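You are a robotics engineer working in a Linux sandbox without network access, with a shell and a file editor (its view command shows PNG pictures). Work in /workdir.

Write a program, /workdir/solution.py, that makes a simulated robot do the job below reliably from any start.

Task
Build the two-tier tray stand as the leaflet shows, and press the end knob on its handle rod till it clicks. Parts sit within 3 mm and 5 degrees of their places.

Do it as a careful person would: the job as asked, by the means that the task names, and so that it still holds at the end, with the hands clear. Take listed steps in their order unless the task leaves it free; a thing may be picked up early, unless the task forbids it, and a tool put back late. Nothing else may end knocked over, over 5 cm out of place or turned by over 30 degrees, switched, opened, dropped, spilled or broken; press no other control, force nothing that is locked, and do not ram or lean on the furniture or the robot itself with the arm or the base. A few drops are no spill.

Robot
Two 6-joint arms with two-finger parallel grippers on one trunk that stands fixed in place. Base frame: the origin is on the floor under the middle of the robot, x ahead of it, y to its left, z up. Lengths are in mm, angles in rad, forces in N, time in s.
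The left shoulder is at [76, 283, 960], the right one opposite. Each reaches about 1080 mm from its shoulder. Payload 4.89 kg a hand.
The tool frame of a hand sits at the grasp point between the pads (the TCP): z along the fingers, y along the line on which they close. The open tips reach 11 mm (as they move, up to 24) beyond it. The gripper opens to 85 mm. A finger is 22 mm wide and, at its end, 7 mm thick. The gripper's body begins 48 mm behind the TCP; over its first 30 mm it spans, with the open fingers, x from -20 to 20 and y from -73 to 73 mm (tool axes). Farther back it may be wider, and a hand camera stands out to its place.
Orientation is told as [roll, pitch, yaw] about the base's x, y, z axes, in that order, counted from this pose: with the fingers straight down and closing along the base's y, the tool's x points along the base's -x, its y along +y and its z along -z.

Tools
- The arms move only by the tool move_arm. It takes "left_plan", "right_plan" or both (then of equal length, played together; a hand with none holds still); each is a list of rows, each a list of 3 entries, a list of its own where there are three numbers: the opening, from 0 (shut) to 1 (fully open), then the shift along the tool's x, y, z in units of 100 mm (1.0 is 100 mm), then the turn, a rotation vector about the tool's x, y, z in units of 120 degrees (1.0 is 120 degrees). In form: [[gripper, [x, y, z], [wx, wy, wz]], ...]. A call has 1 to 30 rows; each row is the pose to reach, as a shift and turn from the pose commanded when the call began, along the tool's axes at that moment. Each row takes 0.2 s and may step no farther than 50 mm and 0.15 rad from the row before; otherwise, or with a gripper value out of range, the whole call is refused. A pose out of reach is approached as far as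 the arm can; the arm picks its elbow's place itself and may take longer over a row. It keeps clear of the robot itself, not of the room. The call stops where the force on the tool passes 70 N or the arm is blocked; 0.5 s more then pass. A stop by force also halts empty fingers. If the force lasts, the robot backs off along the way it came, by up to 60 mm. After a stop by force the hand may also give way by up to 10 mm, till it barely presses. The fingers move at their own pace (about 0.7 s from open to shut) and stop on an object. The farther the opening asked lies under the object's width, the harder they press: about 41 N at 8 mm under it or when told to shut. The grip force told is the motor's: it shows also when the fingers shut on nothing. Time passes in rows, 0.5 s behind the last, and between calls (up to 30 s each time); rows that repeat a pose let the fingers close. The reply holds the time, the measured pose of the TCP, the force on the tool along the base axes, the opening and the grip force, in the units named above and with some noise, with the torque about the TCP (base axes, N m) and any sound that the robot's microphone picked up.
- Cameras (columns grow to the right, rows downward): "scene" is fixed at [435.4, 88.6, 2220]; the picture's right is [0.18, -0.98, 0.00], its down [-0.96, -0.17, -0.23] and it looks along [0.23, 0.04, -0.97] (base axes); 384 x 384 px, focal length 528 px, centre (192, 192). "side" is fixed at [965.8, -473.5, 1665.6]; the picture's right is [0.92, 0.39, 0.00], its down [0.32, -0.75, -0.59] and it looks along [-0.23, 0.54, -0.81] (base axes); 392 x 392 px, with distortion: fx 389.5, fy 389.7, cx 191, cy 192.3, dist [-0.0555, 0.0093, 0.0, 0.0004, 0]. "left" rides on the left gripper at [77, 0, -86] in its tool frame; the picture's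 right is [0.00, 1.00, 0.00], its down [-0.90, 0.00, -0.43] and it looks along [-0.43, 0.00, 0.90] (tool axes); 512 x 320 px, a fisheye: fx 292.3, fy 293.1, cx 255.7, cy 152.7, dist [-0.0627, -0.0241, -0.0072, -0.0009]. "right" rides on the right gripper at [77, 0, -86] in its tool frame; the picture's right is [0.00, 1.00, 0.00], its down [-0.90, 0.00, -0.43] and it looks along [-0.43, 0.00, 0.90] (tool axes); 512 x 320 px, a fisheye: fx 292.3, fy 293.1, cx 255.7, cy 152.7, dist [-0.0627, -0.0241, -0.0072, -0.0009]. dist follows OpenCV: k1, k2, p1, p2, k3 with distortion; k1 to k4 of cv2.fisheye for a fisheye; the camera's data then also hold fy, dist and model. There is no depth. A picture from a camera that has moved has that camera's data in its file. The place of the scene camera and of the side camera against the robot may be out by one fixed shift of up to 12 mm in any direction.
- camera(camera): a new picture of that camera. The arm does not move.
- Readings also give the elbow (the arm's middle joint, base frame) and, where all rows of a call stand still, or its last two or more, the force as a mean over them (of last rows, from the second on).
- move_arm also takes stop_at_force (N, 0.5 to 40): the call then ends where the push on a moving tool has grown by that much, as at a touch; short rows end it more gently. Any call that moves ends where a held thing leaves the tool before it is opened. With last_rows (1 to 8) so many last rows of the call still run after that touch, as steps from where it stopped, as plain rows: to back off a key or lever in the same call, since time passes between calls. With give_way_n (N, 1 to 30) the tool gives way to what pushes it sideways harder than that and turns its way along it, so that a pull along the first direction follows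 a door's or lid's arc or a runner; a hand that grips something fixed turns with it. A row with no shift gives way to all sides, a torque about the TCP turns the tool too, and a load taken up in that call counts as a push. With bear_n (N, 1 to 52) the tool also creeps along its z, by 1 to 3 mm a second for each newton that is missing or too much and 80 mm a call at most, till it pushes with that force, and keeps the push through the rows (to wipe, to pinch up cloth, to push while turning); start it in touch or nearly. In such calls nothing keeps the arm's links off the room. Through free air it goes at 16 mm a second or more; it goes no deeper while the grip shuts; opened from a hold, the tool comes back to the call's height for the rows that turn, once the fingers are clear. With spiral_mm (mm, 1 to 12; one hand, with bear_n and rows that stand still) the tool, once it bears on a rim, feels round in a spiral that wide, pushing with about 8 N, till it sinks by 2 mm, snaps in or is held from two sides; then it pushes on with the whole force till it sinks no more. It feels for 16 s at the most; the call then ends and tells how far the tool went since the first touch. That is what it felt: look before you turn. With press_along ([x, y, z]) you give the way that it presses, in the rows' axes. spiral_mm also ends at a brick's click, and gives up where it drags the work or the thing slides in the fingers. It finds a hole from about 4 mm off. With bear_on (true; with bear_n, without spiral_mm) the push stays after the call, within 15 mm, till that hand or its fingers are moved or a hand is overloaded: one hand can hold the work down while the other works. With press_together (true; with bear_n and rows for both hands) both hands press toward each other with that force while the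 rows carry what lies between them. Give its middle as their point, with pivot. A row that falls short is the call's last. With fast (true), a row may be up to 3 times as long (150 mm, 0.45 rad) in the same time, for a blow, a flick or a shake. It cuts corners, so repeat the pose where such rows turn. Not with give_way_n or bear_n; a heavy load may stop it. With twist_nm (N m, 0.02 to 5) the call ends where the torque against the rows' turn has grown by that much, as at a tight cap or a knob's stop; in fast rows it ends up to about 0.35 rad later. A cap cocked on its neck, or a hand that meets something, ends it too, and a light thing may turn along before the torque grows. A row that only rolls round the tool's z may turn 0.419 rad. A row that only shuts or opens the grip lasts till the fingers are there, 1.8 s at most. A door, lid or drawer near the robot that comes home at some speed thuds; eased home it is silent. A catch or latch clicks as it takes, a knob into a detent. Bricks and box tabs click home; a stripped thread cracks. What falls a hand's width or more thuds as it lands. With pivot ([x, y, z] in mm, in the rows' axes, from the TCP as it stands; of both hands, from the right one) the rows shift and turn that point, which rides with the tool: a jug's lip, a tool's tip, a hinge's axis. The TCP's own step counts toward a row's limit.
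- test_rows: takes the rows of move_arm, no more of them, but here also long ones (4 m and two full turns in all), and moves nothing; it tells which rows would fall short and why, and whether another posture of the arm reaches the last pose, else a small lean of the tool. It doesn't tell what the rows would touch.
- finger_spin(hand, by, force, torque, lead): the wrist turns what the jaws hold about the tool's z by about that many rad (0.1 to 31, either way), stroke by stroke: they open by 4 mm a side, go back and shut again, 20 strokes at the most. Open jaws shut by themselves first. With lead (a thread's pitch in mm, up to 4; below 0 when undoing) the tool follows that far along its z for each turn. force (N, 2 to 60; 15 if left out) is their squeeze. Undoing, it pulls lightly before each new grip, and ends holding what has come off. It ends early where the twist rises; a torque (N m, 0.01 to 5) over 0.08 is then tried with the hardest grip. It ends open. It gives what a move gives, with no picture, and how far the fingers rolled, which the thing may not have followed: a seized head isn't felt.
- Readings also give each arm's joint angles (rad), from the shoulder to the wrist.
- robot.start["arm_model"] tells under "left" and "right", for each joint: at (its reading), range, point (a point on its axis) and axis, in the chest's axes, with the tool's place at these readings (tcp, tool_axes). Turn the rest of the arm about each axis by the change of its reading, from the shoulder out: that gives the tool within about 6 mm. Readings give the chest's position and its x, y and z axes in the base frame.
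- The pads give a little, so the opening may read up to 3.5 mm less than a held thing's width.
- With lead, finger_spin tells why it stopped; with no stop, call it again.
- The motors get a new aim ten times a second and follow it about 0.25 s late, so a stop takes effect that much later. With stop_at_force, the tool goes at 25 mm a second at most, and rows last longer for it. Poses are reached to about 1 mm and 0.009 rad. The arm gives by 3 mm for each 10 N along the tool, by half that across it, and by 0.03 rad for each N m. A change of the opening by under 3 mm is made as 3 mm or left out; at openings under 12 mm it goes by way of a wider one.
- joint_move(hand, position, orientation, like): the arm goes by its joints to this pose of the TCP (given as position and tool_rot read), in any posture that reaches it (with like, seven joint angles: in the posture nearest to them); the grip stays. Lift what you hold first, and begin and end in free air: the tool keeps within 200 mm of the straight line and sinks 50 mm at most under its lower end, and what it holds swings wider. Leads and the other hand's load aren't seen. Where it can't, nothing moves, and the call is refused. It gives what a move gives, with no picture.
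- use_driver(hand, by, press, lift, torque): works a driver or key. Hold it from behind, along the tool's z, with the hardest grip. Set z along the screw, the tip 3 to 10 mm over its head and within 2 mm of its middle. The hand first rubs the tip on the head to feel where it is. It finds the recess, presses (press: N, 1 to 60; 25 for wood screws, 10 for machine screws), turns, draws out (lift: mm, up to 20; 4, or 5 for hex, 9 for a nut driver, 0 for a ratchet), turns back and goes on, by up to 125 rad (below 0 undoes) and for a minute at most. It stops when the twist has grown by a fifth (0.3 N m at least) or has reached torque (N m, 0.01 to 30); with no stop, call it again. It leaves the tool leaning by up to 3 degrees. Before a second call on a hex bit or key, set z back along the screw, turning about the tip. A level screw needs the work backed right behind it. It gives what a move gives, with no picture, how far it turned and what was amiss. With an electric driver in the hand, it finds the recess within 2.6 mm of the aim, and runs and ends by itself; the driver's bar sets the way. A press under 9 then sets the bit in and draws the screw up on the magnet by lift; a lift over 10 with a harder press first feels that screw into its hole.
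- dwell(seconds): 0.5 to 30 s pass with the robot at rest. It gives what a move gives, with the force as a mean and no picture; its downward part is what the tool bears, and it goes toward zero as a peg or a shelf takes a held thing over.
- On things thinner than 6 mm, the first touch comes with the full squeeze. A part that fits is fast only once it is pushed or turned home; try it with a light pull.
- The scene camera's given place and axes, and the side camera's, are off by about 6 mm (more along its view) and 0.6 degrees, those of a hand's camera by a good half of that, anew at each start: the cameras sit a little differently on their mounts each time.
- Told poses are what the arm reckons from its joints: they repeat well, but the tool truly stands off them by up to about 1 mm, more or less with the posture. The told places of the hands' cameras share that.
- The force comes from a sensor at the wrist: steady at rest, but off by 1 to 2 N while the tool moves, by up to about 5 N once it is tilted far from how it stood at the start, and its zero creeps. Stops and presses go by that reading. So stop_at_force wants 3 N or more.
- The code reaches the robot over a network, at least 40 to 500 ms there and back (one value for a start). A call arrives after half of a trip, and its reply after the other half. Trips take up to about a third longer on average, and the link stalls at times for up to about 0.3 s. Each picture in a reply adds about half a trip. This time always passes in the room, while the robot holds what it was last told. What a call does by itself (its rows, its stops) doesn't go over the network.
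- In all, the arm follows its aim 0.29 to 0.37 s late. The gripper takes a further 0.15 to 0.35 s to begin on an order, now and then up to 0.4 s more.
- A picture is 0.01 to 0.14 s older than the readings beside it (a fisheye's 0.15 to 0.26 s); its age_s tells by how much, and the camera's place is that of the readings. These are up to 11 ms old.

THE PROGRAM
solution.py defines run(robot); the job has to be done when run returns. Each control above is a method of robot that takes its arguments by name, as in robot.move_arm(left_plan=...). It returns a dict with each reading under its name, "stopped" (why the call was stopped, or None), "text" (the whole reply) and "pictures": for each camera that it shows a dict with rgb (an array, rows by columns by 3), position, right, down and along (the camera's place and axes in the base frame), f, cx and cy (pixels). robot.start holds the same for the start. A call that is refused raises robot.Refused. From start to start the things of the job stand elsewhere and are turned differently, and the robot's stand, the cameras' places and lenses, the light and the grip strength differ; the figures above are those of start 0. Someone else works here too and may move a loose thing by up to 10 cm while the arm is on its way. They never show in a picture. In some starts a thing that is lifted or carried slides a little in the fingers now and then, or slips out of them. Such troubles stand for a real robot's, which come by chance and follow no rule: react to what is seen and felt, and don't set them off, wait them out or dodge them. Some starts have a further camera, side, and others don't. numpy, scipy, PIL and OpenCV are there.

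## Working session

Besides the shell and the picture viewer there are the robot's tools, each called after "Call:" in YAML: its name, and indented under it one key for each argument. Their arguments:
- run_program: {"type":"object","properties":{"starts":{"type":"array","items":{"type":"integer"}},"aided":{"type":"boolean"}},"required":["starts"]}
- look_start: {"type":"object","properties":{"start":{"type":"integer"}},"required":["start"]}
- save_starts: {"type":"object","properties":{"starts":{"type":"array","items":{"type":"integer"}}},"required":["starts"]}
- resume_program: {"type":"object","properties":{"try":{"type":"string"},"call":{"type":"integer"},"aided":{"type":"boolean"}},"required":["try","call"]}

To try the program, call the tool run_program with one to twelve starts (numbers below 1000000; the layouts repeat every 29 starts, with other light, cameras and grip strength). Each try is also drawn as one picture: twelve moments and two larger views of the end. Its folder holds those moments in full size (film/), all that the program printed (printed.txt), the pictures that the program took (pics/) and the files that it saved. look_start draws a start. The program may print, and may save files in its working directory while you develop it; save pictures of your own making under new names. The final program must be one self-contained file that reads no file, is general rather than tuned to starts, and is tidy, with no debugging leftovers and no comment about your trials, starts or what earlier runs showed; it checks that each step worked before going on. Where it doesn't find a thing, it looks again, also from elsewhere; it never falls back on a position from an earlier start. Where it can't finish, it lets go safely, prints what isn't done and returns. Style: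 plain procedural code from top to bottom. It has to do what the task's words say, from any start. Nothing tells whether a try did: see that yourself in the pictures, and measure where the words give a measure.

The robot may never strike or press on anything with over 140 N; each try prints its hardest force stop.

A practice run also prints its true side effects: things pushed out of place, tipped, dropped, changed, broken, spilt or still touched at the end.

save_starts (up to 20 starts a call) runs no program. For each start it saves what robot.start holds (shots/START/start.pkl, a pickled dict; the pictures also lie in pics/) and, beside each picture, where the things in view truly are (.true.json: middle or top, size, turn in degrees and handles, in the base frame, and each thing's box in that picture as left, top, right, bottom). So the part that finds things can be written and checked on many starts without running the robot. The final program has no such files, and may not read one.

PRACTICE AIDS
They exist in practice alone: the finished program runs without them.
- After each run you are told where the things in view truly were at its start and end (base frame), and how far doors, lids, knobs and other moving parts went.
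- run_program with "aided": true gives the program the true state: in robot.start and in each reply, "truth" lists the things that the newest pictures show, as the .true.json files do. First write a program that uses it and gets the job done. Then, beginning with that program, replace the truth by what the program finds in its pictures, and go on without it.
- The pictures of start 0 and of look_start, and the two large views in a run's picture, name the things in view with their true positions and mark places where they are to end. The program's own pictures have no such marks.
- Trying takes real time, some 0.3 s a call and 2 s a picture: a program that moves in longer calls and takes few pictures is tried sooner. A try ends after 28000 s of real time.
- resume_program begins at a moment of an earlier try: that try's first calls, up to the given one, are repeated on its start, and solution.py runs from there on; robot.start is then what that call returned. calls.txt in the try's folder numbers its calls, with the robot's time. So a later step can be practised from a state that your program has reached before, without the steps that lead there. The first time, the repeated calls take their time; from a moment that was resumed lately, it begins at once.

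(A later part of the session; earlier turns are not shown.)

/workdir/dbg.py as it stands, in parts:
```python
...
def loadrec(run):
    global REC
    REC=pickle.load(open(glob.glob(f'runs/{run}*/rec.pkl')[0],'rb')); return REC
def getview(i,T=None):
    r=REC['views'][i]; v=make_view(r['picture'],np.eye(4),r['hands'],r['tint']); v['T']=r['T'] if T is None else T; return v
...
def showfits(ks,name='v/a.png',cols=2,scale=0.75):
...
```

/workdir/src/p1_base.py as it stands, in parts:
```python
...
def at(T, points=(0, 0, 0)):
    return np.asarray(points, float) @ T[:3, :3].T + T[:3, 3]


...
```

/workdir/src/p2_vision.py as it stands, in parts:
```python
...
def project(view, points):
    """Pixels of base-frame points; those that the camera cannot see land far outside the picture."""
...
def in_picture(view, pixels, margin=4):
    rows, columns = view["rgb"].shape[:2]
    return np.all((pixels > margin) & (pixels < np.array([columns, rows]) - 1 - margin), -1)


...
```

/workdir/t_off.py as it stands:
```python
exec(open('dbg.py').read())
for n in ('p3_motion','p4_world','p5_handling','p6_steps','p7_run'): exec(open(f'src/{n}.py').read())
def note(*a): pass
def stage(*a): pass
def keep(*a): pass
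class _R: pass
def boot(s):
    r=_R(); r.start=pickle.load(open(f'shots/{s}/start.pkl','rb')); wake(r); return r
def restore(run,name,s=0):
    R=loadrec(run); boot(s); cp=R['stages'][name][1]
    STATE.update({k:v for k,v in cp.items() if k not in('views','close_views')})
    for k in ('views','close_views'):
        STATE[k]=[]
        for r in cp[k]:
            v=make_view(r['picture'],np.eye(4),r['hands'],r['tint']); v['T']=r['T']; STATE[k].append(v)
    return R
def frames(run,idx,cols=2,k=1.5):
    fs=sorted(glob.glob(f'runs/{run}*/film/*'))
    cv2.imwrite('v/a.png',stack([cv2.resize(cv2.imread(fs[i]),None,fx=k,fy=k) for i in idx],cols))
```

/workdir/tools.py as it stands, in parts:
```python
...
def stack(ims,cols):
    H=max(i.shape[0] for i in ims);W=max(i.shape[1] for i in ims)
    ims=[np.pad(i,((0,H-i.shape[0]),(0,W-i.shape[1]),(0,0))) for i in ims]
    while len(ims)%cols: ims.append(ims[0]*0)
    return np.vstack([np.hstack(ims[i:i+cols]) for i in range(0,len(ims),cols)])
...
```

Call:
run_program:
  starts: [18,19,23,24,26,25,3,5]
  aided: true

```text
start 18: the program ran to its end; ended at 925 s after 486 calls; force stops 0; side effects: none; picture: runs/015_start18/film.png
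truly, at the start (base frame, mm): wide pine tray middle [877.0, 30.0, 758.0], turned -100.0 degrees; narrow pine tray middle [824.0, 421.0, 758.0], turned 124.0 degrees; pine upright middle [880.0, -300.0, 761.0], turned 155.0 degrees; pine upright middle [842.0, -381.0, 761.0], turned 155.0 degrees; handle rod middle [692.0, -5.0, 764.0], turned 180.0 degrees; end knob middle [945.0, -167.0, 751.0], turned 162.0 degrees; rod rest middle [692.0, 2.0, 752.0], turned -90.0 degrees; batten rest middle [867.0, -343.0, 748.0], turned -115.0 degrees
truly, at the end (base frame, mm): wide pine tray middle [839.0, 89.0, 758.0], turned -90.0 degrees; narrow pine tray middle [839.0, 88.0, 883.0], turned 90.0 degrees; pine upright middle [840.0, 220.0, 855.0], turned -90.0 degrees; pine upright middle [839.0, -42.0, 855.0], turned -90.0 degrees; handle rod middle [839.0, 94.0, 945.0], turned 180.0 degrees; end knob middle [916.0, -136.0, 753.0], turned -159.0 degrees; batten rest middle [867.0, -343.0, 748.0], turned -115.0 degrees
rod: the part slipped out of the left hand
knob: the part slipped out of the right hand
knob: the hands cannot get at the knob
knob: the hands cannot get at the knob
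knob: the hands cannot get at the knob
knob: the hands cannot get at the knob
knob: the hands cannot get at the knob
Not done: knob

start 19: the program ran to its end; ended at 1699 s after 505 calls; force stops 0; side effects: none; picture: runs/015_start19/film.png
truly, at the start (base frame, mm): wide pine tray middle [825.0, 166.0, 758.0], turned 79.0 degrees; narrow pine tray middle [793.0, 500.0, 758.0], turned 163.0 degrees; pine upright middle [842.0, -102.0, 761.0], turned -179.0 degrees; pine upright middle [843.0, -192.0, 761.0], turned -179.0 degrees; handle rod middle [660.0, 171.0, 764.0], turned -174.0 degrees; end knob middle [667.0, -34.0, 751.0], turned 24.0 degrees; rod rest middle [658.0, 178.0, 752.0], turned -84.0 degrees; batten rest middle [849.0, -147.0, 748.0], turned -89.0 degrees
truly, at the end (base frame, mm): wide pine tray middle [840.0, 91.0, 758.0], turned 90.0 degrees; narrow pine tray middle [758.0, 372.0, 758.0], turned -151.0 degrees; pine upright middle [841.0, -40.0, 855.0], turned -90.0 degrees; pine upright middle [839.0, 222.0, 855.0], turned -90.0 degrees; handle rod middle [647.0, 175.0, 767.0], turned -151.0 degrees; end knob middle [667.0, -34.0, 751.0], turned 24.0 degrees; rod rest middle [637.0, 178.0, 752.0], turned -73.0 degrees
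narrow: the part slipped out of the left hand
narrow: the hands cannot get at the narrow
narrow: the hands cannot get at the narrow
narrow: the hands cannot get at the narrow
narrow: the hands cannot get at the narrow
narrow: the hands cannot get at the narrow
Not done: narrow, rod, knob

start 23: the program ran to its end; ended at 273 s after 129 calls; force stops 0; side effects: none; picture: runs/015_start23/film.png
truly, at the start (base frame, mm): wide pine tray middle [918.0, 77.0, 758.0], turned -88.0 degrees; narrow pine tray middle [897.0, 416.0, 758.0], turned 149.0 degrees; pine upright middle [898.0, -161.0, 761.0], turned 156.0 degrees; pine upright middle [862.0, -243.0, 761.0], turned 156.0 degrees; handle rod middle [691.0, 150.0, 764.0], turned -178.0 degrees; end knob middle [931.0, -392.0, 751.0], turned -116.0 degrees; rod rest middle [690.0, 156.0, 752.0], turned -88.0 degrees
truly, at the end (base frame, mm): wide pine tray middle [997.0, 53.0, 758.0], turned -95.0 degrees; narrow pine tray middle [897.0, 416.0, 758.0], turned 149.0 degrees; pine upright middle [898.0, -161.0, 761.0], turned 156.0 degrees; pine upright middle [862.0, -243.0, 761.0], turned 156.0 degrees; handle rod middle [691.0, 150.0, 764.0], turned -178.0 degrees; end knob middle [931.0, -392.0, 751.0], turned -116.0 degrees; rod rest middle [690.0, 156.0, 752.0], turned -88.0 degrees
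wide: the hands cannot get at the wide
wide: the hands cannot get at the wide
wide: the hands cannot get at the wide
wide: the hands cannot get at the wide
wide: the hands cannot get at the wide
wide: the hands cannot get at the wide
Not done: wide, left upright, right upright, narrow, rod, knob

start 24: the program ran to its end; ended at 979 s after 519 calls; force stops 0; side effects: none; picture: runs/015_start24/film.png
truly, at the start (base frame, mm): wide pine tray middle [824.0, 83.0, 758.0], turned -95.0 degrees; narrow pine tray middle [841.0, 452.0, 758.0], turned 83.0 degrees; pine upright middle [852.0, -208.0, 761.0], turned -175.0 degrees; pine upright middle [859.0, -298.0, 761.0], turned -175.0 degrees; handle rod middle [668.0, 101.0, 764.0], turned -173.0 degrees; end knob middle [951.0, -106.0, 751.0], turned 125.0 degrees; batten rest middle [862.0, -253.0, 748.0], turned -85.0 degrees; rod rest middle [666.0, 108.0, 752.0], turned -83.0 degrees
truly, at the end (base frame, mm): wide pine tray middle [823.0, 77.0, 758.0], turned -96.0 degrees; narrow pine tray middle [823.0, 77.0, 883.0], turned 85.0 degrees; pine upright middle [811.0, -53.0, 855.0], turned -95.0 degrees; pine upright middle [836.0, 208.0, 855.0], turned -96.0 degrees; handle rod middle [824.0, 82.0, 945.0], turned 174.0 degrees; end knob middle [809.0, -71.0, 945.0], turned -6.0 degrees
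rod: the part slipped out of the left hand
knob: the part slipped out of the right hand
knob: the hands cannot get at the knob
knob: the hands cannot get at the knob
knob: the hands cannot get at the knob

start 26: the program ran to its end; ended at 609 s after 331 calls; force stops 0; side effects: none; picture: runs/015_start26/film.png
truly, at the start (base frame, mm): wide pine tray middle [876.0, 87.0, 758.0], turned 101.0 degrees; narrow pine tray middle [839.0, 461.0, 758.0], turned -19.0 degrees; pine upright middle [813.0, -207.0, 761.0], turned 164.0 degrees; pine upright middle [787.0, -294.0, 761.0], turned 164.0 degrees; handle rod middle [731.0, 109.0, 764.0], turned -180.0 degrees; end knob middle [683.0, 84.0, 751.0], turned 42.0 degrees; batten rest middle [806.0, -252.0, 748.0], turned -106.0 degrees; rod rest middle [730.0, 115.0, 752.0], turned -90.0 degrees
truly, at the end (base frame, mm): wide pine tray middle [860.0, 100.0, 758.0], turned 90.0 degrees; narrow pine tray middle [860.0, 100.0, 883.0], turned -90.0 degrees; pine upright middle [860.0, -31.0, 855.0], turned -90.0 degrees; pine upright middle [860.0, 231.0, 855.0], turned -90.0 degrees; handle rod middle [860.0, 104.0, 945.0], turned 180.0 degrees; end knob middle [859.0, -50.0, 945.0], turned 0.0 degrees; batten rest middle [806.0, -252.0, 748.0], turned -106.0 degrees
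rod: the part slipped out of the left hand

start 25: the program ran to its end; ended at 668 s after 337 calls; force stops 0; side effects: none; picture: runs/015_start25/film.png
truly, at the start (base frame, mm): wide pine tray middle [854.0, 79.0, 758.0], turned 64.0 degrees; narrow pine tray middle [816.0, 455.0, 758.0], turned 8.0 degrees; pine upright middle [841.0, -183.0, 761.0], turned -167.0 degrees; pine upright middle [862.0, -270.0, 761.0], turned -167.0 degrees; handle rod middle [644.0, 204.0, 764.0], turned 174.0 degrees; end knob middle [670.0, -33.0, 751.0], turned -106.0 degrees; rod rest middle [644.0, 210.0, 752.0], turned -97.0 degrees
truly, at the end (base frame, mm): wide pine tray middle [839.0, 99.0, 758.0], turned 90.0 degrees; narrow pine tray middle [838.0, 98.0, 883.0], turned 90.0 degrees; pine upright middle [839.0, -33.0, 855.0], turned -90.0 degrees; pine upright middle [838.0, 229.0, 855.0], turned -90.0 degrees; handle rod middle [838.0, 102.0, 945.0], turned 0.0 degrees; end knob middle [839.0, -52.0, 945.0], turned -180.0 degrees; rod rest middle [645.0, 210.0, 752.0], turned -97.0 degrees
rod: the part slipped out of the left hand

start 3: the program ran to its end; ended at 327 s after 149 calls; force stops 0; side effects: none; picture: runs/015_start3/film.png
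truly, at the start (base frame, mm): wide pine tray middle [818.0, 78.0, 758.0], turned -92.0 degrees; narrow pine tray middle [853.0, 515.0, 758.0], turned 45.0 degrees; pine upright middle [797.0, -175.0, 761.0], turned 164.0 degrees; pine upright middle [772.0, -262.0, 761.0], turned 164.0 degrees; handle rod middle [673.0, 191.0, 764.0], turned -171.0 degrees; end knob middle [832.0, -369.0, 751.0], turned -97.0 degrees; rod rest middle [671.0, 197.0, 752.0], turned -81.0 degrees; batten rest middle [791.0, -220.0, 748.0], turned -106.0 degrees
truly, at the end (base frame, mm): wide pine tray middle [825.0, 75.0, 758.0], turned -95.0 degrees; narrow pine tray middle [853.0, 515.0, 758.0], turned 45.0 degrees; pine upright middle [797.0, -175.0, 761.0], turned 127.0 degrees; pine upright middle [642.0, -51.0, 745.0], turned 93.0 degrees; handle rod middle [673.0, 191.0, 764.0], turned -171.0 degrees; end knob middle [832.0, -369.0, 751.0], turned -97.0 degrees; rod rest middle [671.0, 197.0, 752.0], turned -81.0 degrees; batten rest middle [791.0, -220.0, 748.0], turned -106.0 degrees
left upright: the part slipped out of the right hand
left upright: the part slipped out of the left hand
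left upright: the upright is not in the left hand as it should be
left upright: the right hand stopped on its way: fell short
left upright: the right hand stopped on its way: fell short
left upright: the right hand stopped on its way: fell short
Not done: left upright, right upright, narrow, rod, knob

start 5: the program ran to its end; ended at 1809 s after 759 calls; force stops 0; side effects: none; picture: runs/015_start5/film.png
truly, at the start (base frame, mm): wide pine tray middle [880.0, 144.0, 758.0], turned -90.0 degrees; narrow pine tray middle [887.0, 438.0, 758.0], turned -25.0 degrees; pine upright middle [731.0, -140.0, 761.0], turned -151.0 degrees; pine upright middle [775.0, -219.0, 761.0], turned -151.0 degrees; handle rod middle [666.0, 180.0, 764.0], turned -180.0 degrees; end knob middle [912.0, -49.0, 751.0], turned 131.0 degrees; batten rest middle [759.0, -177.0, 748.0], turned -61.0 degrees; rod rest middle [666.0, 186.0, 752.0], turned -90.0 degrees
truly, at the end (base frame, mm): wide pine tray middle [842.0, 142.0, 758.0], turned -90.0 degrees; narrow pine tray middle [841.0, 141.0, 883.0], turned -90.0 degrees; pine upright middle [842.0, 272.0, 855.0], turned -90.0 degrees; pine upright middle [841.0, 11.0, 855.0], turned -90.0 degrees; handle rod middle [842.0, 146.0, 945.0], turned 0.0 degrees; end knob middle [689.0, -142.0, 753.0], turned 74.0 degrees; rod rest middle [666.0, 186.0, 752.0], turned -90.0 degrees
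left upright: the left hand stopped on its way: fell short
left upright: the left hand stopped on its way: fell short
knob: the part slipped out of the right hand
knob: the hands cannot get at the knob
knob: the hands cannot get at the knob
knob: the hands cannot get at the knob
knob: the hands cannot get at the knob
knob: the hands cannot get at the knob
Not done: knob
```

```bash
cd /workdir && for s in 18 19 23 24 5; do echo "== $s"; grep -E "TROUBLE|MOVED|BLOCKED|located|DROP|grasp|put down|gripped" runs/015_start$s/log.txt | cut -c1-170 | tail -n +2 | awk '/DROP|MOVED/{f=1} f' | head -24; done
```

```text
== 18
37/f33 MOVED?
44/f35 located wide [861.65, 97.97, 756.91] [-0.0, -0.0, 1.0] [0.98, -0.19, -0.0] 0.94
44/f35   grasp 7.75 (left [782.55, 112.9, 773.92] [0.0, 0.0, -1.0] [-0.19, -0.98, -0.0])
53/f38 gripped wide 8.80 [-1.0, -0.4, 1.4] [0.0627, 0.0621, -0.0931]
60/f39 located upright [879.25, -300.99, 759.28] [0.91, -0.42, -0.0] [0.42, 0.91, 0.0] 0.85
60/f39   grasp 0.00 (right [842.43, -284.13, 776.07] [-0.0, 0.0, -1.0] [-0.91, 0.42, 0.0])
69/f42 gripped upright 46.00 [-0.2, 0.7, 0.2] [0.45, 0.08, 0.13]
104/f53 located upright [840.6, -382.46, 760.8] [0.91, -0.42, -0.0] [0.42, 0.91, 0.0] 0.73
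104/f53   grasp 0.00 (right [803.79, -365.61, 777.61] [-0.0, 0.0, -1.0] [-0.91, 0.42, 0.0])
114/f56 gripped upright 46.00 [0.4, 0.4, -0.3] [-0.47, -0.12, -0.24]
149/f66 located narrow [823.41, 421.55, 757.22] [0.0, -0.0, 1.0] [0.83, 0.56, -0.0] 0.86
149/f66   grasp 7.55 (left [777.38, 390.56, 774.23] [-0.0, 0.0, -1.0] [-0.56, 0.83, 0.0])
158/f69 gripped narrow 8.80 [-0.6, -0.9, 0.5] [-0.01, 0.2, -0.67]
183/f77 located rod [691.12, -7.05, 756.45] [0.01, 1.0, 0.0] [-0.0, 0.0, -1.0] 0.91
183/f77   grasp 0.25 (left [688.44, 137.97, 770.77] [0.25, -0.0, -0.97] [0.01, 1.0, 0.0])
192/f80 gripped rod 25.60 [-0.2, 0.0, -0.1] [0.3, 0.4, -0.07]
195/f81 TEST DROP rod left [729.26, 402.44, 826.86] [0.0, 1.0, 0.0]
198/f81 TROUBLE rod the part slipped out of the left hand 
215/f90 located rod [740.63, 405.6, 752.67] [0.06, 1.0, 0.04] [0.06, 0.03, -1.0] 0.83
215/f90   grasp 0.00 (left [748.79, 549.7, 772.91] [0.0, 0.04, -1.0] [0.06, 1.0, 0.04])
223/f93 gripped rod 25.60 [-0.5, 0.4, -0.3] [-0.06, -0.24, -0.03]
289/f117 located knob [944.52, -167.52, 750.74] [-0.01, 0.02, 1.0] [0.97, 0.24, 0.01] 0.76
289/f117   grasp 0.00 (right [944.15, -175.72, 767.5] [0.02, 0.62, -0.79] [0.0, 0.79, 0.62])
298/f120 gripped knob 25.20 [-0.5, -1.0, 0.4] [0.61, -0.04, -0.56]
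== 19
37/f32 MOVED?
44/f36 located wide [907.91, 185.26, 757.72] [-0.0, -0.0, 1.0] [0.98, -0.17, 0.0] 0.94
44/f36   grasp 8.22 (left [828.61, 199.12, 774.7] [0.0, 0.0, -1.0] [-0.17, -0.98, -0.0])
53/f39 gripped wide 8.80 [-0.4, 0.3, 0.8] [0.36, -0.13, 0.01]
60/f40 located upright [843.93, -192.4, 762.39] [1.0, 0.02, 0.0] [-0.02, 1.0, 0.0] 0.83
60/f40   grasp 0.00 (right [803.41, -193.11, 779.1] [0.0, 0.0, -1.0] [-1.0, -0.02, -0.0])
69/f43 gripped upright 46.00 [0.3, 0.1, -0.3] [-0.44, -0.29, -0.42]
111/f53 located upright [842.78, -101.84, 761.17] [1.0, 0.02, 0.0] [-0.02, 1.0, 0.0] 0.81
111/f53   grasp 0.82 (right [782.28, -102.99, 777.9] [0.0, 0.0, -1.0] [-1.0, -0.02, -0.0])
120/f56 gripped upright 46.00 [-0.3, -0.1, 0.2] [-0.66, 0.04, 0.03]
155/f66 located narrow [792.4, 500.62, 757.81] [-0.0, -0.01, 1.0] [0.29, 0.96, 0.01] 0.95
155/f66   grasp 7.38 (left [776.05, 447.48, 774.48] [0.0, 0.01, -1.0] [-0.96, 0.29, -0.0])
164/f69 gripped narrow 8.80 [0.2, 0.1, 1.4] [0.44, -0.68, -0.29]
167/f70 TEST DROP narrow left [825.24, 304.24, 1011.35] [-0.01, -0.01, 1.0]
170/f70 TROUBLE narrow the part slipped out of the left hand 
193/f85 located narrow [757.24, 372.47, 757.19] [0.0, -0.0, 1.0] [-0.49, 0.87, 0.0] 0.72
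193/f85   grasp 6.95 (left [730.08, 420.82, 774.33] [-0.0, 0.0, -1.0] [-0.87, -0.49, -0.0])
195/f86 MOVED?
202/f89 located narrow [757.19, 371.95, 757.37] [-0.0, -0.0, 1.0] [-0.49, 0.87, 0.0] 0.78
202/f89   grasp 6.95 (left [729.99, 420.27, 774.54] [0.0, 0.0, -1.0] [-0.87, -0.49, -0.0])
204/f90 MOVED?
211/f92 located narrow [757.24, 371.89, 757.49] [-0.0, -0.0, 1.0] [-0.49, 0.87, 0.0] 0.77
211/f92   grasp 6.95 (left [730.04, 420.22, 774.64] [0.0, 0.0, -1.0] [-0.87, -0.49, -0.0])
213/f93 MOVED?
== 23
37/f31 MOVED?
45/f32 located wide [997.22, 52.65, 757.64] [-0.0, -0.0, 1.0] [1.0, -0.09, 0.0] 0.97
45/f32   grasp 50.00 None
59/f32   grasp 50.00 None
59/f32 TROUBLE wide the hands cannot get at the wide 
59/f32 located wide [997.22, 52.65, 757.64] [-0.0, -0.0, 1.0] [1.0, -0.09, 0.0] 0.97
59/f32 located wide [997.22, 52.65, 757.64] [-0.0, -0.0, 1.0] [1.0, -0.09, 0.0] 0.97
59/f32   grasp 50.00 None
73/f32   grasp 50.00 None
73/f32 TROUBLE wide the hands cannot get at the wide 
73/f32 located wide [997.22, 52.65, 757.64] [-0.0, -0.0, 1.0] [1.0, -0.09, 0.0] 0.97
73/f32 located wide [997.22, 52.65, 757.64] [-0.0, -0.0, 1.0] [1.0, -0.09, 0.0] 0.97
73/f32   grasp 50.00 None
87/f32   grasp 50.00 None
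87/f32 TROUBLE wide the hands cannot get at the wide 
87/f32 located wide [997.22, 52.65, 757.64] [-0.0, -0.0, 1.0] [1.0, -0.09, 0.0] 0.97
87/f32 located wide [997.22, 52.65, 757.64] [-0.0, -0.0, 1.0] [1.0, -0.09, 0.0] 0.97
87/f32   grasp 50.00 None
101/f32   grasp 50.00 None
101/f32 TROUBLE wide the hands cannot get at the wide 
101/f32 located wide [997.22, 52.65, 757.64] [-0.0, -0.0, 1.0] [1.0, -0.09, 0.0] 0.97
101/f32 located wide [997.22, 52.65, 757.64] [-0.0, -0.0, 1.0] [1.0, -0.09, 0.0] 0.97
101/f32   grasp 50.00 None
115/f32   grasp 50.00 None
== 24
68/f42 TEST DROP upright left [838.08, 211.61, 887.76] [0.0, 0.0, 1.0]
112/f58 located upright [852.84, -209.46, 760.07] [1.0, 0.08, 0.0] [-0.08, 1.0, 0.0] 0.86
112/f58   grasp 0.00 (right [812.45, -212.68, 776.81] [0.0, 0.0, -1.0] [-1.0, -0.08, -0.0])
121/f61 gripped upright 45.90 [-0.7, 0.1, 0.8] [0.56, -0.29, -0.49]
155/f72 located narrow [840.77, 451.21, 756.87] [-0.0, -0.0, 1.0] [-0.99, 0.13, -0.0] 0.93
155/f72   grasp 7.81 (left [785.71, 458.35, 773.8] [0.0, 0.0, -1.0] [-0.13, -0.99, -0.0])
164/f75 gripped narrow 8.70 [0.0, 0.0, 0.6] [1.35, 1.48, -0.34]
190/f84 located rod [667.44, 100.19, 757.57] [-0.12, 0.99, -0.0] [0.0, -0.0, -1.0] 0.92
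190/f84   grasp 0.00 (left [649.83, 244.12, 772.27] [0.0, -0.0, -1.0] [-0.12, 0.99, -0.0])
200/f87 gripped rod 25.50 [0.7, 0.9, 0.3] [-1.04, -1.62, -0.68]
203/f88 TEST DROP rod left [851.89, 392.98, 829.0] [0.09, 1.0, -0.0]
206/f88 TROUBLE rod the part slipped out of the left hand 
224/f97 located rod [874.3, 393.15, 750.61] [0.18, 0.98, 0.03] [0.47, -0.06, -0.88] 0.93
224/f97   grasp 0.00 (left [900.13, 535.24, 770.2] [0.01, 0.03, -1.0] [0.18, 0.98, 0.03])
233/f100 gripped rod 25.50 [-0.5, -0.1, 0.0] [-0.15, 0.1, 0.36]
304/f124 located knob [952.41, -107.33, 752.16] [-0.36, -0.09, 0.93] [-0.2, 0.98, 0.02] 0.58
304/f124   grasp 2.01 (right [941.97, -113.39, 766.18] [0.63, 0.41, -0.66] [0.4, 0.56, 0.73])
314/f127 gripped knob 25.50 [-0.1, 1.2, 0.6] [0.13, -0.37, 0.03]
321/f128 TEST DROP knob right [885.65, -112.46, 879.63] [-0.72, -0.36, 0.6]
324/f128 TROUBLE knob the part slipped out of the right hand 
352/f141 located knob [988.71, -151.41, 753.78] [-0.42, 0.28, 0.86] [0.83, 0.5, 0.24] 0.61
352/f141   grasp 3.33 (right [982.7, -154.59, 771.15] [0.25, 0.37, -0.9] [-0.36, 0.9, 0.26])
355/f142 MOVED?
363/f148 located knob [986.81, -153.7, 756.29] [0.37, 0.93, -0.0] [0.15, -0.06, -0.99] 0.60
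== 5
73/f39 TEST DROP upright left [831.51, 254.74, 911.41] [-0.01, 0.28, 0.96]
79/f40 TROUBLE left upright the left hand stopped on its way: fell short 
93/f52 TROUBLE left upright the left hand stopped on its way: fell short 
108/f55 put down upright [714.0, 428.0, 762.51] [0.5, -0.87, 0.0]
123/f62 located upright [713.99, 428.67, 762.77] [0.5, -0.87, -0.0] [0.01, 0.01, -1.0] 0.91
123/f62   grasp 2.50 (left [718.71, 420.39, 770.74] [-0.35, 0.62, -0.7] [-0.36, 0.61, 0.71])
131/f65 gripped upright 10.00 [-2.6, -0.8, -1.0] [1.23, -0.4, -0.8]
193/f85 located upright [774.33, -219.22, 761.75] [0.88, 0.48, 0.0] [-0.48, 0.88, 0.0] 0.87
193/f85   grasp 0.00 (right [738.84, -238.78, 778.49] [0.0, 0.0, -1.0] [-0.88, -0.48, -0.0])
202/f88 gripped upright 46.00 [0.3, 0.3, -0.6] [-1.32, -2.47, -0.46]
237/f98 located narrow [886.95, 438.29, 757.18] [-0.0, -0.0, 1.0] [0.43, 0.9, 0.0] 0.89
237/f98   grasp 8.27 (left [863.15, 388.07, 773.94] [0.0, 0.0, -1.0] [-0.9, 0.43, -0.0])
246/f101 gripped narrow 8.80 [-1.8, -1.0, -0.3] [0.64, -0.06, 0.46]
273/f109 located rod [665.53, 179.45, 758.38] [-0.01, 1.0, 0.0] [-0.0, 0.0, -1.0] 0.91
273/f109   grasp 0.00 (left [664.58, 324.44, 773.17] [-0.0, 0.0, -1.0] [-0.01, 1.0, 0.0])
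282/f112 gripped rod 25.60 [-1.4, -0.5, -0.1] [0.0, -0.39, 0.05]
339/f134 located knob [911.15, -48.85, 752.46] [-0.06, -0.02, 1.0] [0.96, -0.27, 0.05] 0.72
339/f134   grasp 0.01 (right [909.23, -57.63, 768.81] [0.12, 0.64, -0.76] [0.06, 0.76, 0.65])
348/f137 gripped knob 25.20 [-0.7, -1.2, 0.8] [0.19, 0.66, 0.03]
354/f138 TEST DROP knob right [873.4, -52.44, 832.11] [-0.69, -0.68, 0.26]
357/f138 TROUBLE knob the part slipped out of the right hand 
411/f171 located knob [688.0, -140.59, 752.69] [-0.04, -0.08, 1.0] [0.75, 0.65, 0.08] 0.59
411/f171   grasp 0.03 (right [686.03, -150.19, 768.57] [0.13, 0.68, -0.72] [0.11, 0.72, 0.69])
413/f172 MOVED?
```

```bash
cd /workdir && rm -f v/a.png; awk -F/ '$1>=167 && $1<=204' runs/015_start19/log.txt | cut -c1-200 | head -40; python3 -c "
exec(open('/workdir/t_off.py').read())
R=loadrec('015_start19'); showfits([85,86],'v/a.png',2,0.8)
i=R['fits'][86]['views'][0][0]; print([t for t in R['views'][i]['truth'] if 'narrow' in t['name']])
"
```

```text
167/f70 TEST DROP narrow left [825.24, 304.24, 1011.35] [-0.01, -0.01, 1.0]
170/f70 TROUBLE narrow the part slipped out of the left hand 
170/f70 === stage trouble narrow 0 t 352.70
181/f71   measured [839.35, 92.48, 739.43] 0.94 ((0.87 1422.92))
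181/f72     parts wide:(0.89 769 [0.0024, -0.0078, -0.012]) left upright:(0.85 284 [-0.01, 0.3, 0.04]) right upright:(0.84 398 [0.05, -0.43, 0.07])
181/f73   measured [839.69, 92.17, 739.81] 1.06 ((0.82 752.00) (0.09 1131.98))
181/f74   measured [839.85, 91.61, 740.86] 0.72 ((0.74 875.87) (0.23 999.90))
181/f74 === stage fetch narrow t 374.60
187/f75   tried narrow [824.7, 115.78, 1123.76] [0.48, -0.17, 0.86] 0.15 673.71
187/f76   tried narrow [824.8, 117.83, 1123.76] [0.58, -0.17, 0.8] 0.16 664.84
187/f77   tried narrow [826.68, 117.6, 1121.41] [0.52, -0.14, 0.84] 0.14 763.88
187/f78   tried narrow [832.46, 102.83, 1124.44] [0.54, -0.19, 0.82] 0.16 584.43
187/f79   tried narrow [832.97, 103.29, 1119.62] [0.5, -0.17, 0.85] 0.17 624.53
187/f80   tried narrow [828.89, 105.26, 1110.77] [0.11, -0.12, 0.99] 0.17 798.37
187/f81   tried narrow [832.95, 103.16, 1118.64] [0.49, -0.17, 0.85] 0.15 639.92
187/f82   tried narrow [833.11, 102.83, 1119.78] [0.5, -0.18, 0.85] 0.15 627.91
193/f83   tried narrow [757.24, 372.47, 757.19] [0.0, -0.0, 1.0] 0.72 961.26
193/f84   tried narrow [757.21, 372.43, 757.18] [0.0, -0.0, 1.0] 0.72 961.30
193/f85   tried narrow [757.19, 372.4, 757.22] [0.0, -0.0, 1.0] 0.72 961.34
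193/f85 located narrow [757.24, 372.47, 757.19] [0.0, -0.0, 1.0] [-0.49, 0.87, 0.0] 0.72
193/f85   grasp 6.95 (left [730.08, 420.82, 774.33] [-0.0, 0.0, -1.0] [-0.87, -0.49, -0.0])
195/f86   again narrow [758.01, 372.55, 757.02] 0.65 316.67
195/f86 MOVED?
202/f87   tried narrow [757.19, 371.95, 757.37] [-0.0, -0.0, 1.0] 0.78 1138.83
202/f88   tried narrow [757.29, 371.9, 757.43] [-0.0, -0.0, 1.0] 0.77 1138.81
202/f89   tried narrow [757.22, 371.98, 757.42] [-0.0, -0.0, 1.0] 0.78 1138.83
202/f89 located narrow [757.19, 371.95, 757.37] [-0.0, -0.0, 1.0] [-0.49, 0.87, 0.0] 0.78
202/f89   grasp 6.95 (left [729.99, 420.27, 774.54] [0.0, 0.0, -1.0] [-0.87, -0.49, -0.0])
204/f90   again narrow [757.57, 372.38, 757.46] 0.65 316.35
204/f90 MOVED?
[{'name': 'narrow pine tray', 'centre': [758.0, 372.0, 758.0], 'size': [287.0, 120.0, 36.0], 'yaw': -151.0, 'tilt': 180, 'foot_top_z': [740.0, 776.0]}]
```

View /workdir/v/a.png

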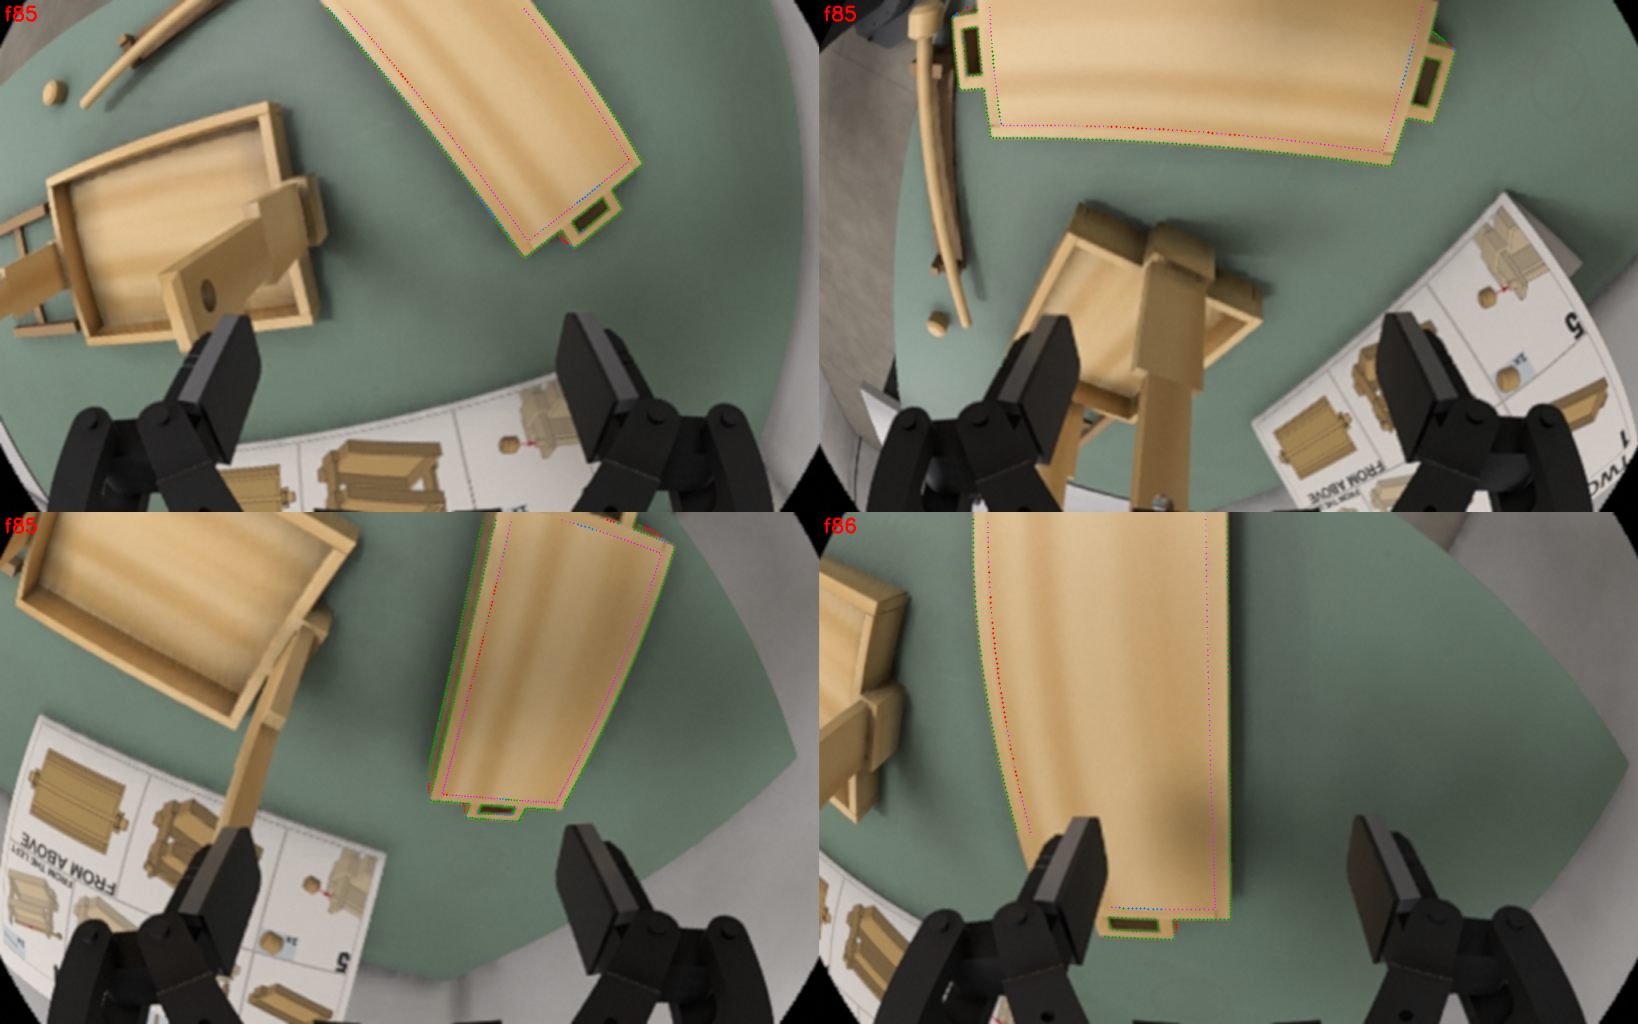

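```bash
cd /workdir && for d in runs/0*; do [ -f $d/calls.txt ] || continue; n=$(grep -c "left the tool" $d/log.txt 2>/dev/null); t=$(grep -c "TEST DROP" $d/log.txt 2>/dev/null); echo "$d $n $t $(grep -h -B40 -m1 -E "slipped|left the tool" $d/log.txt 2>/dev/null | grep stage | tail -1 | cut -c1-60) | $(grep -h -m3 -E "slipped" $d/log.txt 2>/dev/null | cut -c1-80 | tr '\n' ';') | $(grep -c MOVED $d/log.txt 2>/dev/null)"; done 2>/dev/null | tail -70
```

```text
runs/003_start0    |  | 
runs/004_start0    |  | 
runs/005_start0    |  | 
runs/006_start0    |  | 
runs/006_start10    |  | 
runs/006_start4    |  | 
runs/007_start0 0 0  |  | 0
runs/008_start0 2 0 136/f55 === stage fetch narrow t 222.40 |  | 0
runs/009_start0 2 0 136/f-1 === stage fetch narrow t 222.60 |  | 0
runs/010_start0 0 0  |  | 0
runs/011_start1 0 0  |  | 0
runs/011_start2 2 0 55/f24 === stage insert left upright t 121.50 |  | 0
runs/011_start3 0 0  |  | 0
runs/011_start4 2 0 266/f95 === stage backed t 477.20 |  | 0
runs/011_start5 2 0 253/f92 === stage backed t 535.50 |  | 0
runs/011_start6 2 0 259/f99 === stage backed t 441.90 |  | 0
runs/012_start1 1 0 244/f89 === stage press knob t 423.40 | 253/f91 TROUBLE knob the part slipped out of the right hand; | 0
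runs/012_start11 1 0 130/f49 === stage fetch narrow t 222.30 | 141/f56 TROUBLE narrow the part slipped out of the left hand; | 0
runs/012_start12 0 0  |  | 0
runs/012_start13 0 0  |  | 0
runs/012_start14 1 0 126/f49 === stage fetch narrow t 202.80 | 137/f56 TROUBLE narrow the part slipped out of the left hand; | 0
runs/012_start15 0 0  |  | 0
runs/012_start16 0 0  |  | 0
runs/012_start17 0 0  |  | 0
runs/012_start18 0 0  |  | 0
runs/012_start7 0 0  |  | 1
runs/012_start8 0 0  |  | 0
runs/012_start9 0 0  |  | 0
runs/013_start12 0 0  |  | 0
runs/013_start21 0 0  |  | 0
runs/014_start1 0 0  |  | 0
runs/014_start18 0 0  |  | 0
runs/014_start19 0 0  |  | 1
runs/014_start2 0 0  |  | 0
runs/014_start20 0 0  |  | 0
runs/014_start22 0 0  |  | 0
runs/014_start23 0 0  |  | 0
runs/014_start24 0 0  |  | 0
runs/014_start25 1 0 49/f39 === stage fetch left upright t 121.40 | 61/f44 TROUBLE left upright the part slipped out of the right hand ; | 0
runs/014_start26 0 0  |  | 0
runs/014_start27 0 0  |  | 1
runs/014_start28 0 0  |  | 1
runs/015_start18 0 2 183/f77 === stage fetch rod t 338.40 | 198/f81 TROUBLE rod the part slipped out of the left hand ;306/f121 TROUBLE knob the part slipped out of the right hand ; | 2
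runs/015_start19 0 1 155/f66 === stage fetch narrow t 317.30 | 170/f70 TROUBLE narrow the part slipped out of the left hand ; | 31
runs/015_start23 0 0  |  | 1
runs/015_start24 0 3 190/f84 === stage fetch rod t 326.70 | 206/f88 TROUBLE rod the part slipped out of the left hand ;324/f128 TROUBLE knob the part slipped out of the right hand ; | 1
runs/015_start25 0 1 186/f77 === stage fetch rod t 367.90 | 200/f80 TROUBLE rod the part slipped out of the left hand ; | 1
runs/015_start26 0 1 189/f75 === stage fetch rod t 347.30 | 204/f79 TROUBLE rod the part slipped out of the left hand ; | 1
runs/015_start3 1 1 33/f29 === stage fetch left upright t 71.30 | 47/f33 TROUBLE left upright the part slipped out of the right hand ;79/f50 TROUBLE left upright the part slipped out of the left hand ; | 0
runs/015_start5 0 2 332/f126 === stage fetch knob t 672.90 | 357/f138 TROUBLE knob the part slipped out of the right hand ; | 2
```

```bash
cd /workdir && for r in 008_start0 012_start11 012_start14 014_start25 011_start2 012_start1 015_start3; do echo "== $r"; grep -B4 -A3 -m1 "left the tool" runs/$r/log.txt | cut -c1-220; done; grep -h -B2 -A8 "stage fetch narrow" runs/012_start11/log.txt | grep -E "found|located|candidate" | cut -c1-200; grep -E "^(13[6-9]|14[0-2])\b" runs/012_start11/calls.txt | cut -c1-200
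```

```text
== 008_start0
140/f60   again narrow [819.02, 473.03, 758.26] 0.97 314.72
142/f61   again narrow [819.05, 473.01, 758.29] 0.90 224.68
142/f62   again narrow [819.01, 472.96, 758.25] 0.96 539.46
146/f62 gripped narrow 8.80 [0.2, 0.4, 0.3] [-0.13, 0.27, -0.03]
147/f62   ! move_arm stopped in row 9 (left hand): the held thing left the tool; the commanded pose is now the measured one (heard: thud stopped in row 9 (left hand): the held thing left the tool; the commanded pose is n
147/f62 Traceback (most recent call last):
  File "solution.py", line 1462, in run
    try: _run(_Link(robot))
== 012_start11
134/f54   again narrow [862.5, 407.48, 755.69] 0.98 319.37
136/f55   again narrow [862.73, 407.5, 755.23] 0.97 230.12
136/f56   again narrow [862.71, 407.3, 755.32] 0.98 548.87
140/f56 gripped narrow 8.80 [0.8, 0.6, 0.2] [0.08, -0.71, -0.18]
141/f56   ! move_arm stopped in row 6 (left hand): the held thing left the tool; the commanded pose is now the measured one (stopped in row 6 (left hand): the held thing left the tool; the commanded pose is now the measu
141/f56 TROUBLE narrow the part slipped out of the left hand
141/f56 === stage trouble t 252.20
159/f56 === stage fetch narrow t 280.10
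== 012_start14
130/f54   again narrow [913.23, 453.12, 757.24] 0.97 317.31
132/f55   again narrow [913.14, 453.11, 756.93] 0.97 229.10
132/f56   again narrow [913.28, 452.87, 757.01] 0.98 548.69
136/f56 gripped narrow 8.70 [0.2, 0.0, 0.6] [-0.05, -0.23, 1.02]
137/f56   ! move_arm stopped in row 16 (left hand): the held thing left the tool; the commanded pose is now the measured one (heard: thud stopped in row 16 (left hand): the held thing left the tool; the commanded pose is
137/f56 TROUBLE narrow the part slipped out of the left hand
137/f56 === stage trouble t 235.00
155/f56 === stage fetch narrow t 261.80
== 014_start25
54/f42   again upright [860.59, -269.51, 763.45] 0.87 413.45
58/f42 gripped upright 46.00 [-0.2, 0.6, 0.9] [0.35, -0.4, -0.04]
60/f44   in hand right upright change [-0.35, 0.37, 1.65] [0.0034, 0.0057, 0.0027] 0.59 105.13
60/f44   carry at 865.45 0
61/f44   ! move_arm stopped in row 22 (right hand): the held thing left the tool; the commanded pose is now the measured one (stopped in row 22 (right hand): the held thing left the tool; the commanded pose is now the me
61/f44 TROUBLE left upright the part slipped out of the right hand 
61/f44 === stage trouble left upright 0 t 148.30
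73/f45   measured [840.48, 99.04, 738.46] -0.35 ((0.89 889.44))
== 011_start2
45/f23   in hand right upright change [-0.31, 0.18, 0.43] [-0.0082, -0.0011, -0.0041] 0.73 104.74
48/f24   in hand right upright change [-0.18, -0.74, 1.55] [0.0194, 0.0001, 0.008] 0.84 131.52
51/f24 handover 10.10 [3.3, -1.2, -1.9] [-2.4, 0.4, -2.1]
55/f24 === stage insert left upright t 121.50
56/f24   ! move_arm stopped in row 16 (left hand): the held thing left the tool; the commanded pose is now the measured one (stopped in row 16 (left hand): the held thing left the tool; the commanded pose is now the meas
56/f24 TROUBLE left upright the left hand stopped on its way: stopped in row 16 (left hand): the held thing left the tool; the commanded pose is now the measured one
56/f24 === stage trouble t 125.50
65/f24 === stage fetch left upright t 144.30
== 012_start1
250/f90   measured [838.96, 18.49, 738.98] -0.09 ((0.89 1015.83) (0.84 76.12))
250/f91     parts wide:(0.97 190 [-0.0063, -0.0061, 0.0034]) left upright:(0.00 0 [0.0, -0.0, -0.0]) right upright:(0.81 265 [-0.07, 0.35, -0.0]) narrow:(0.91 551 [-0.22, 0.51, 0.11]) rod:(0.90 290 [-0.9, 0.59, 2.06])
250/f91   in hand right knob change [0.04, -0.61, 0.28] [0.0039, 0.0041, 0.002] 0.83 77.55
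250/f91   line up [-0.58, 0.65, -1.64] [0.0017, -0.0046, 0.0059]
253/f91   ! move_arm stopped in row 2 (right hand): the held thing left the tool; the commanded pose is now the measured one (stopped in row 2 (right hand): the held thing left the tool; the commanded pose is now the mea
253/f91 TROUBLE knob the part slipped out of the right hand
253/f91 === stage trouble t 434.50
276/f91 === stage fetch knob t 470.40
== 015_start3
72/f48   again upright [793.58, 81.87, 748.33] 0.94 186.24
74/f49   again upright [793.99, 82.34, 748.99] 0.93 131.81
74/f50   again upright [793.8, 81.95, 749.02] 0.96 318.89
78/f50 gripped upright 30.00 [-2.3, 0.3, 3.3] [0.73, 0.03, -1.65]
79/f50   ! move_arm stopped in row 5 (left hand): the held thing left the tool; the commanded pose is now the measured one (stopped in row 5 (left hand): the held thing left the tool; the commanded pose is now the measur
79/f50 TROUBLE left upright the part slipped out of the left hand 
79/f50 === stage trouble left upright 1 t 185.60
90/f51   measured [819.75, 77.5, 738.29] -6.40 ((0.92 887.96))
132/f50   candidate narrow [862.56, 407.94, 756.27] 0.63 0.90 1106.08
132/f51   candidate narrow [827.83, 13.17, 757.68] 0.44 0.66 1298.20
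132/f52   candidate narrow [875.77, 29.22, 758.13] 0.41 0.52 1023.60
132/f53   candidate narrow [858.12, 472.49, 755.54] 0.41 0.44 1006.65
159/f57   candidate narrow [865.54, 407.0, 756.12] 0.62 0.90 1106.07
159/f58   candidate narrow [805.04, 89.23, 757.31] 0.50 0.70 1333.67
159/f59   candidate narrow [858.25, 81.76, 755.87] 0.42 0.22 823.35
159/f60   candidate narrow [862.24, 456.68, 755.78] 0.40 0.52 1043.32
136 245.1 s camera
137 246.5 s move_arm
138 248.4 s move_arm
139 249.7 s move_arm
140 250.6 s move_arm
141 252.2 s move_arm
142 253.6 s move_arm
```

```bash
cd /workdir && rm -f v/a.png; cat > t1.py <<'E'
exec(open('/workdir/t_off.py').read())
ims=[]
for run,c0 in (('015_start18',306),('015_start24',324),('015_start5',357)):
    R=loadrec(run); n=0
    for i,r in enumerate(R['views']):
        if r['call']>c0 and r.get('truth'):
            t=[t for t in r['truth'] if 'knob' in t['name']]
            if t:
                v=getview(i); c=np.array(t[0]['centre']); d=np.linalg.norm(c-at(v['T'])); px=project(v,c)
                if in_picture(v,px,12) and d<345 and n<16:
                    if n==0: print(run,t[0])
                    h=int(24*292/d); x,y=px.astype(int); im=cv2.copyMakeBorder(v['rgb'][:,:,::-1].astype(np.uint8),h,h,h,h,0)[y:y+2*h,x:x+2*h]
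                    im=cv2.resize(im,(240,240),interpolation=cv2.INTER_CUBIC); cv2.putText(im,'%d c%d d%d'%(i,r['call'],d),(3,16),0,0.55,(0,0,255),1); ims.append(im); n+=1
    ims+=[np.zeros((240,240,3),np.uint8)]*(16-n)
cv2.imwrite('v/a.png',stack(ims,8))
E
python3 t1.py
```

```text
015_start18 {'name': 'end knob', 'centre': [916.0, -136.0, 753.0], 'size': [26.0, 26.0, 23.0], 'yaw': -159.0, 'tilt': 90, 'foot_top_z': [736.0, 771.0]}
015_start24 {'name': 'end knob', 'centre': [987.0, -151.0, 753.0], 'size': [26.0, 26.0, 23.0], 'yaw': -22.0, 'tilt': 90, 'foot_top_z': [738.0, 768.0]}
015_start5 {'name': 'end knob', 'centre': [689.0, -140.0, 753.0], 'size': [26.0, 26.0, 23.0], 'yaw': 74.0, 'tilt': 90, 'foot_top_z': [735.0, 771.0]}
```

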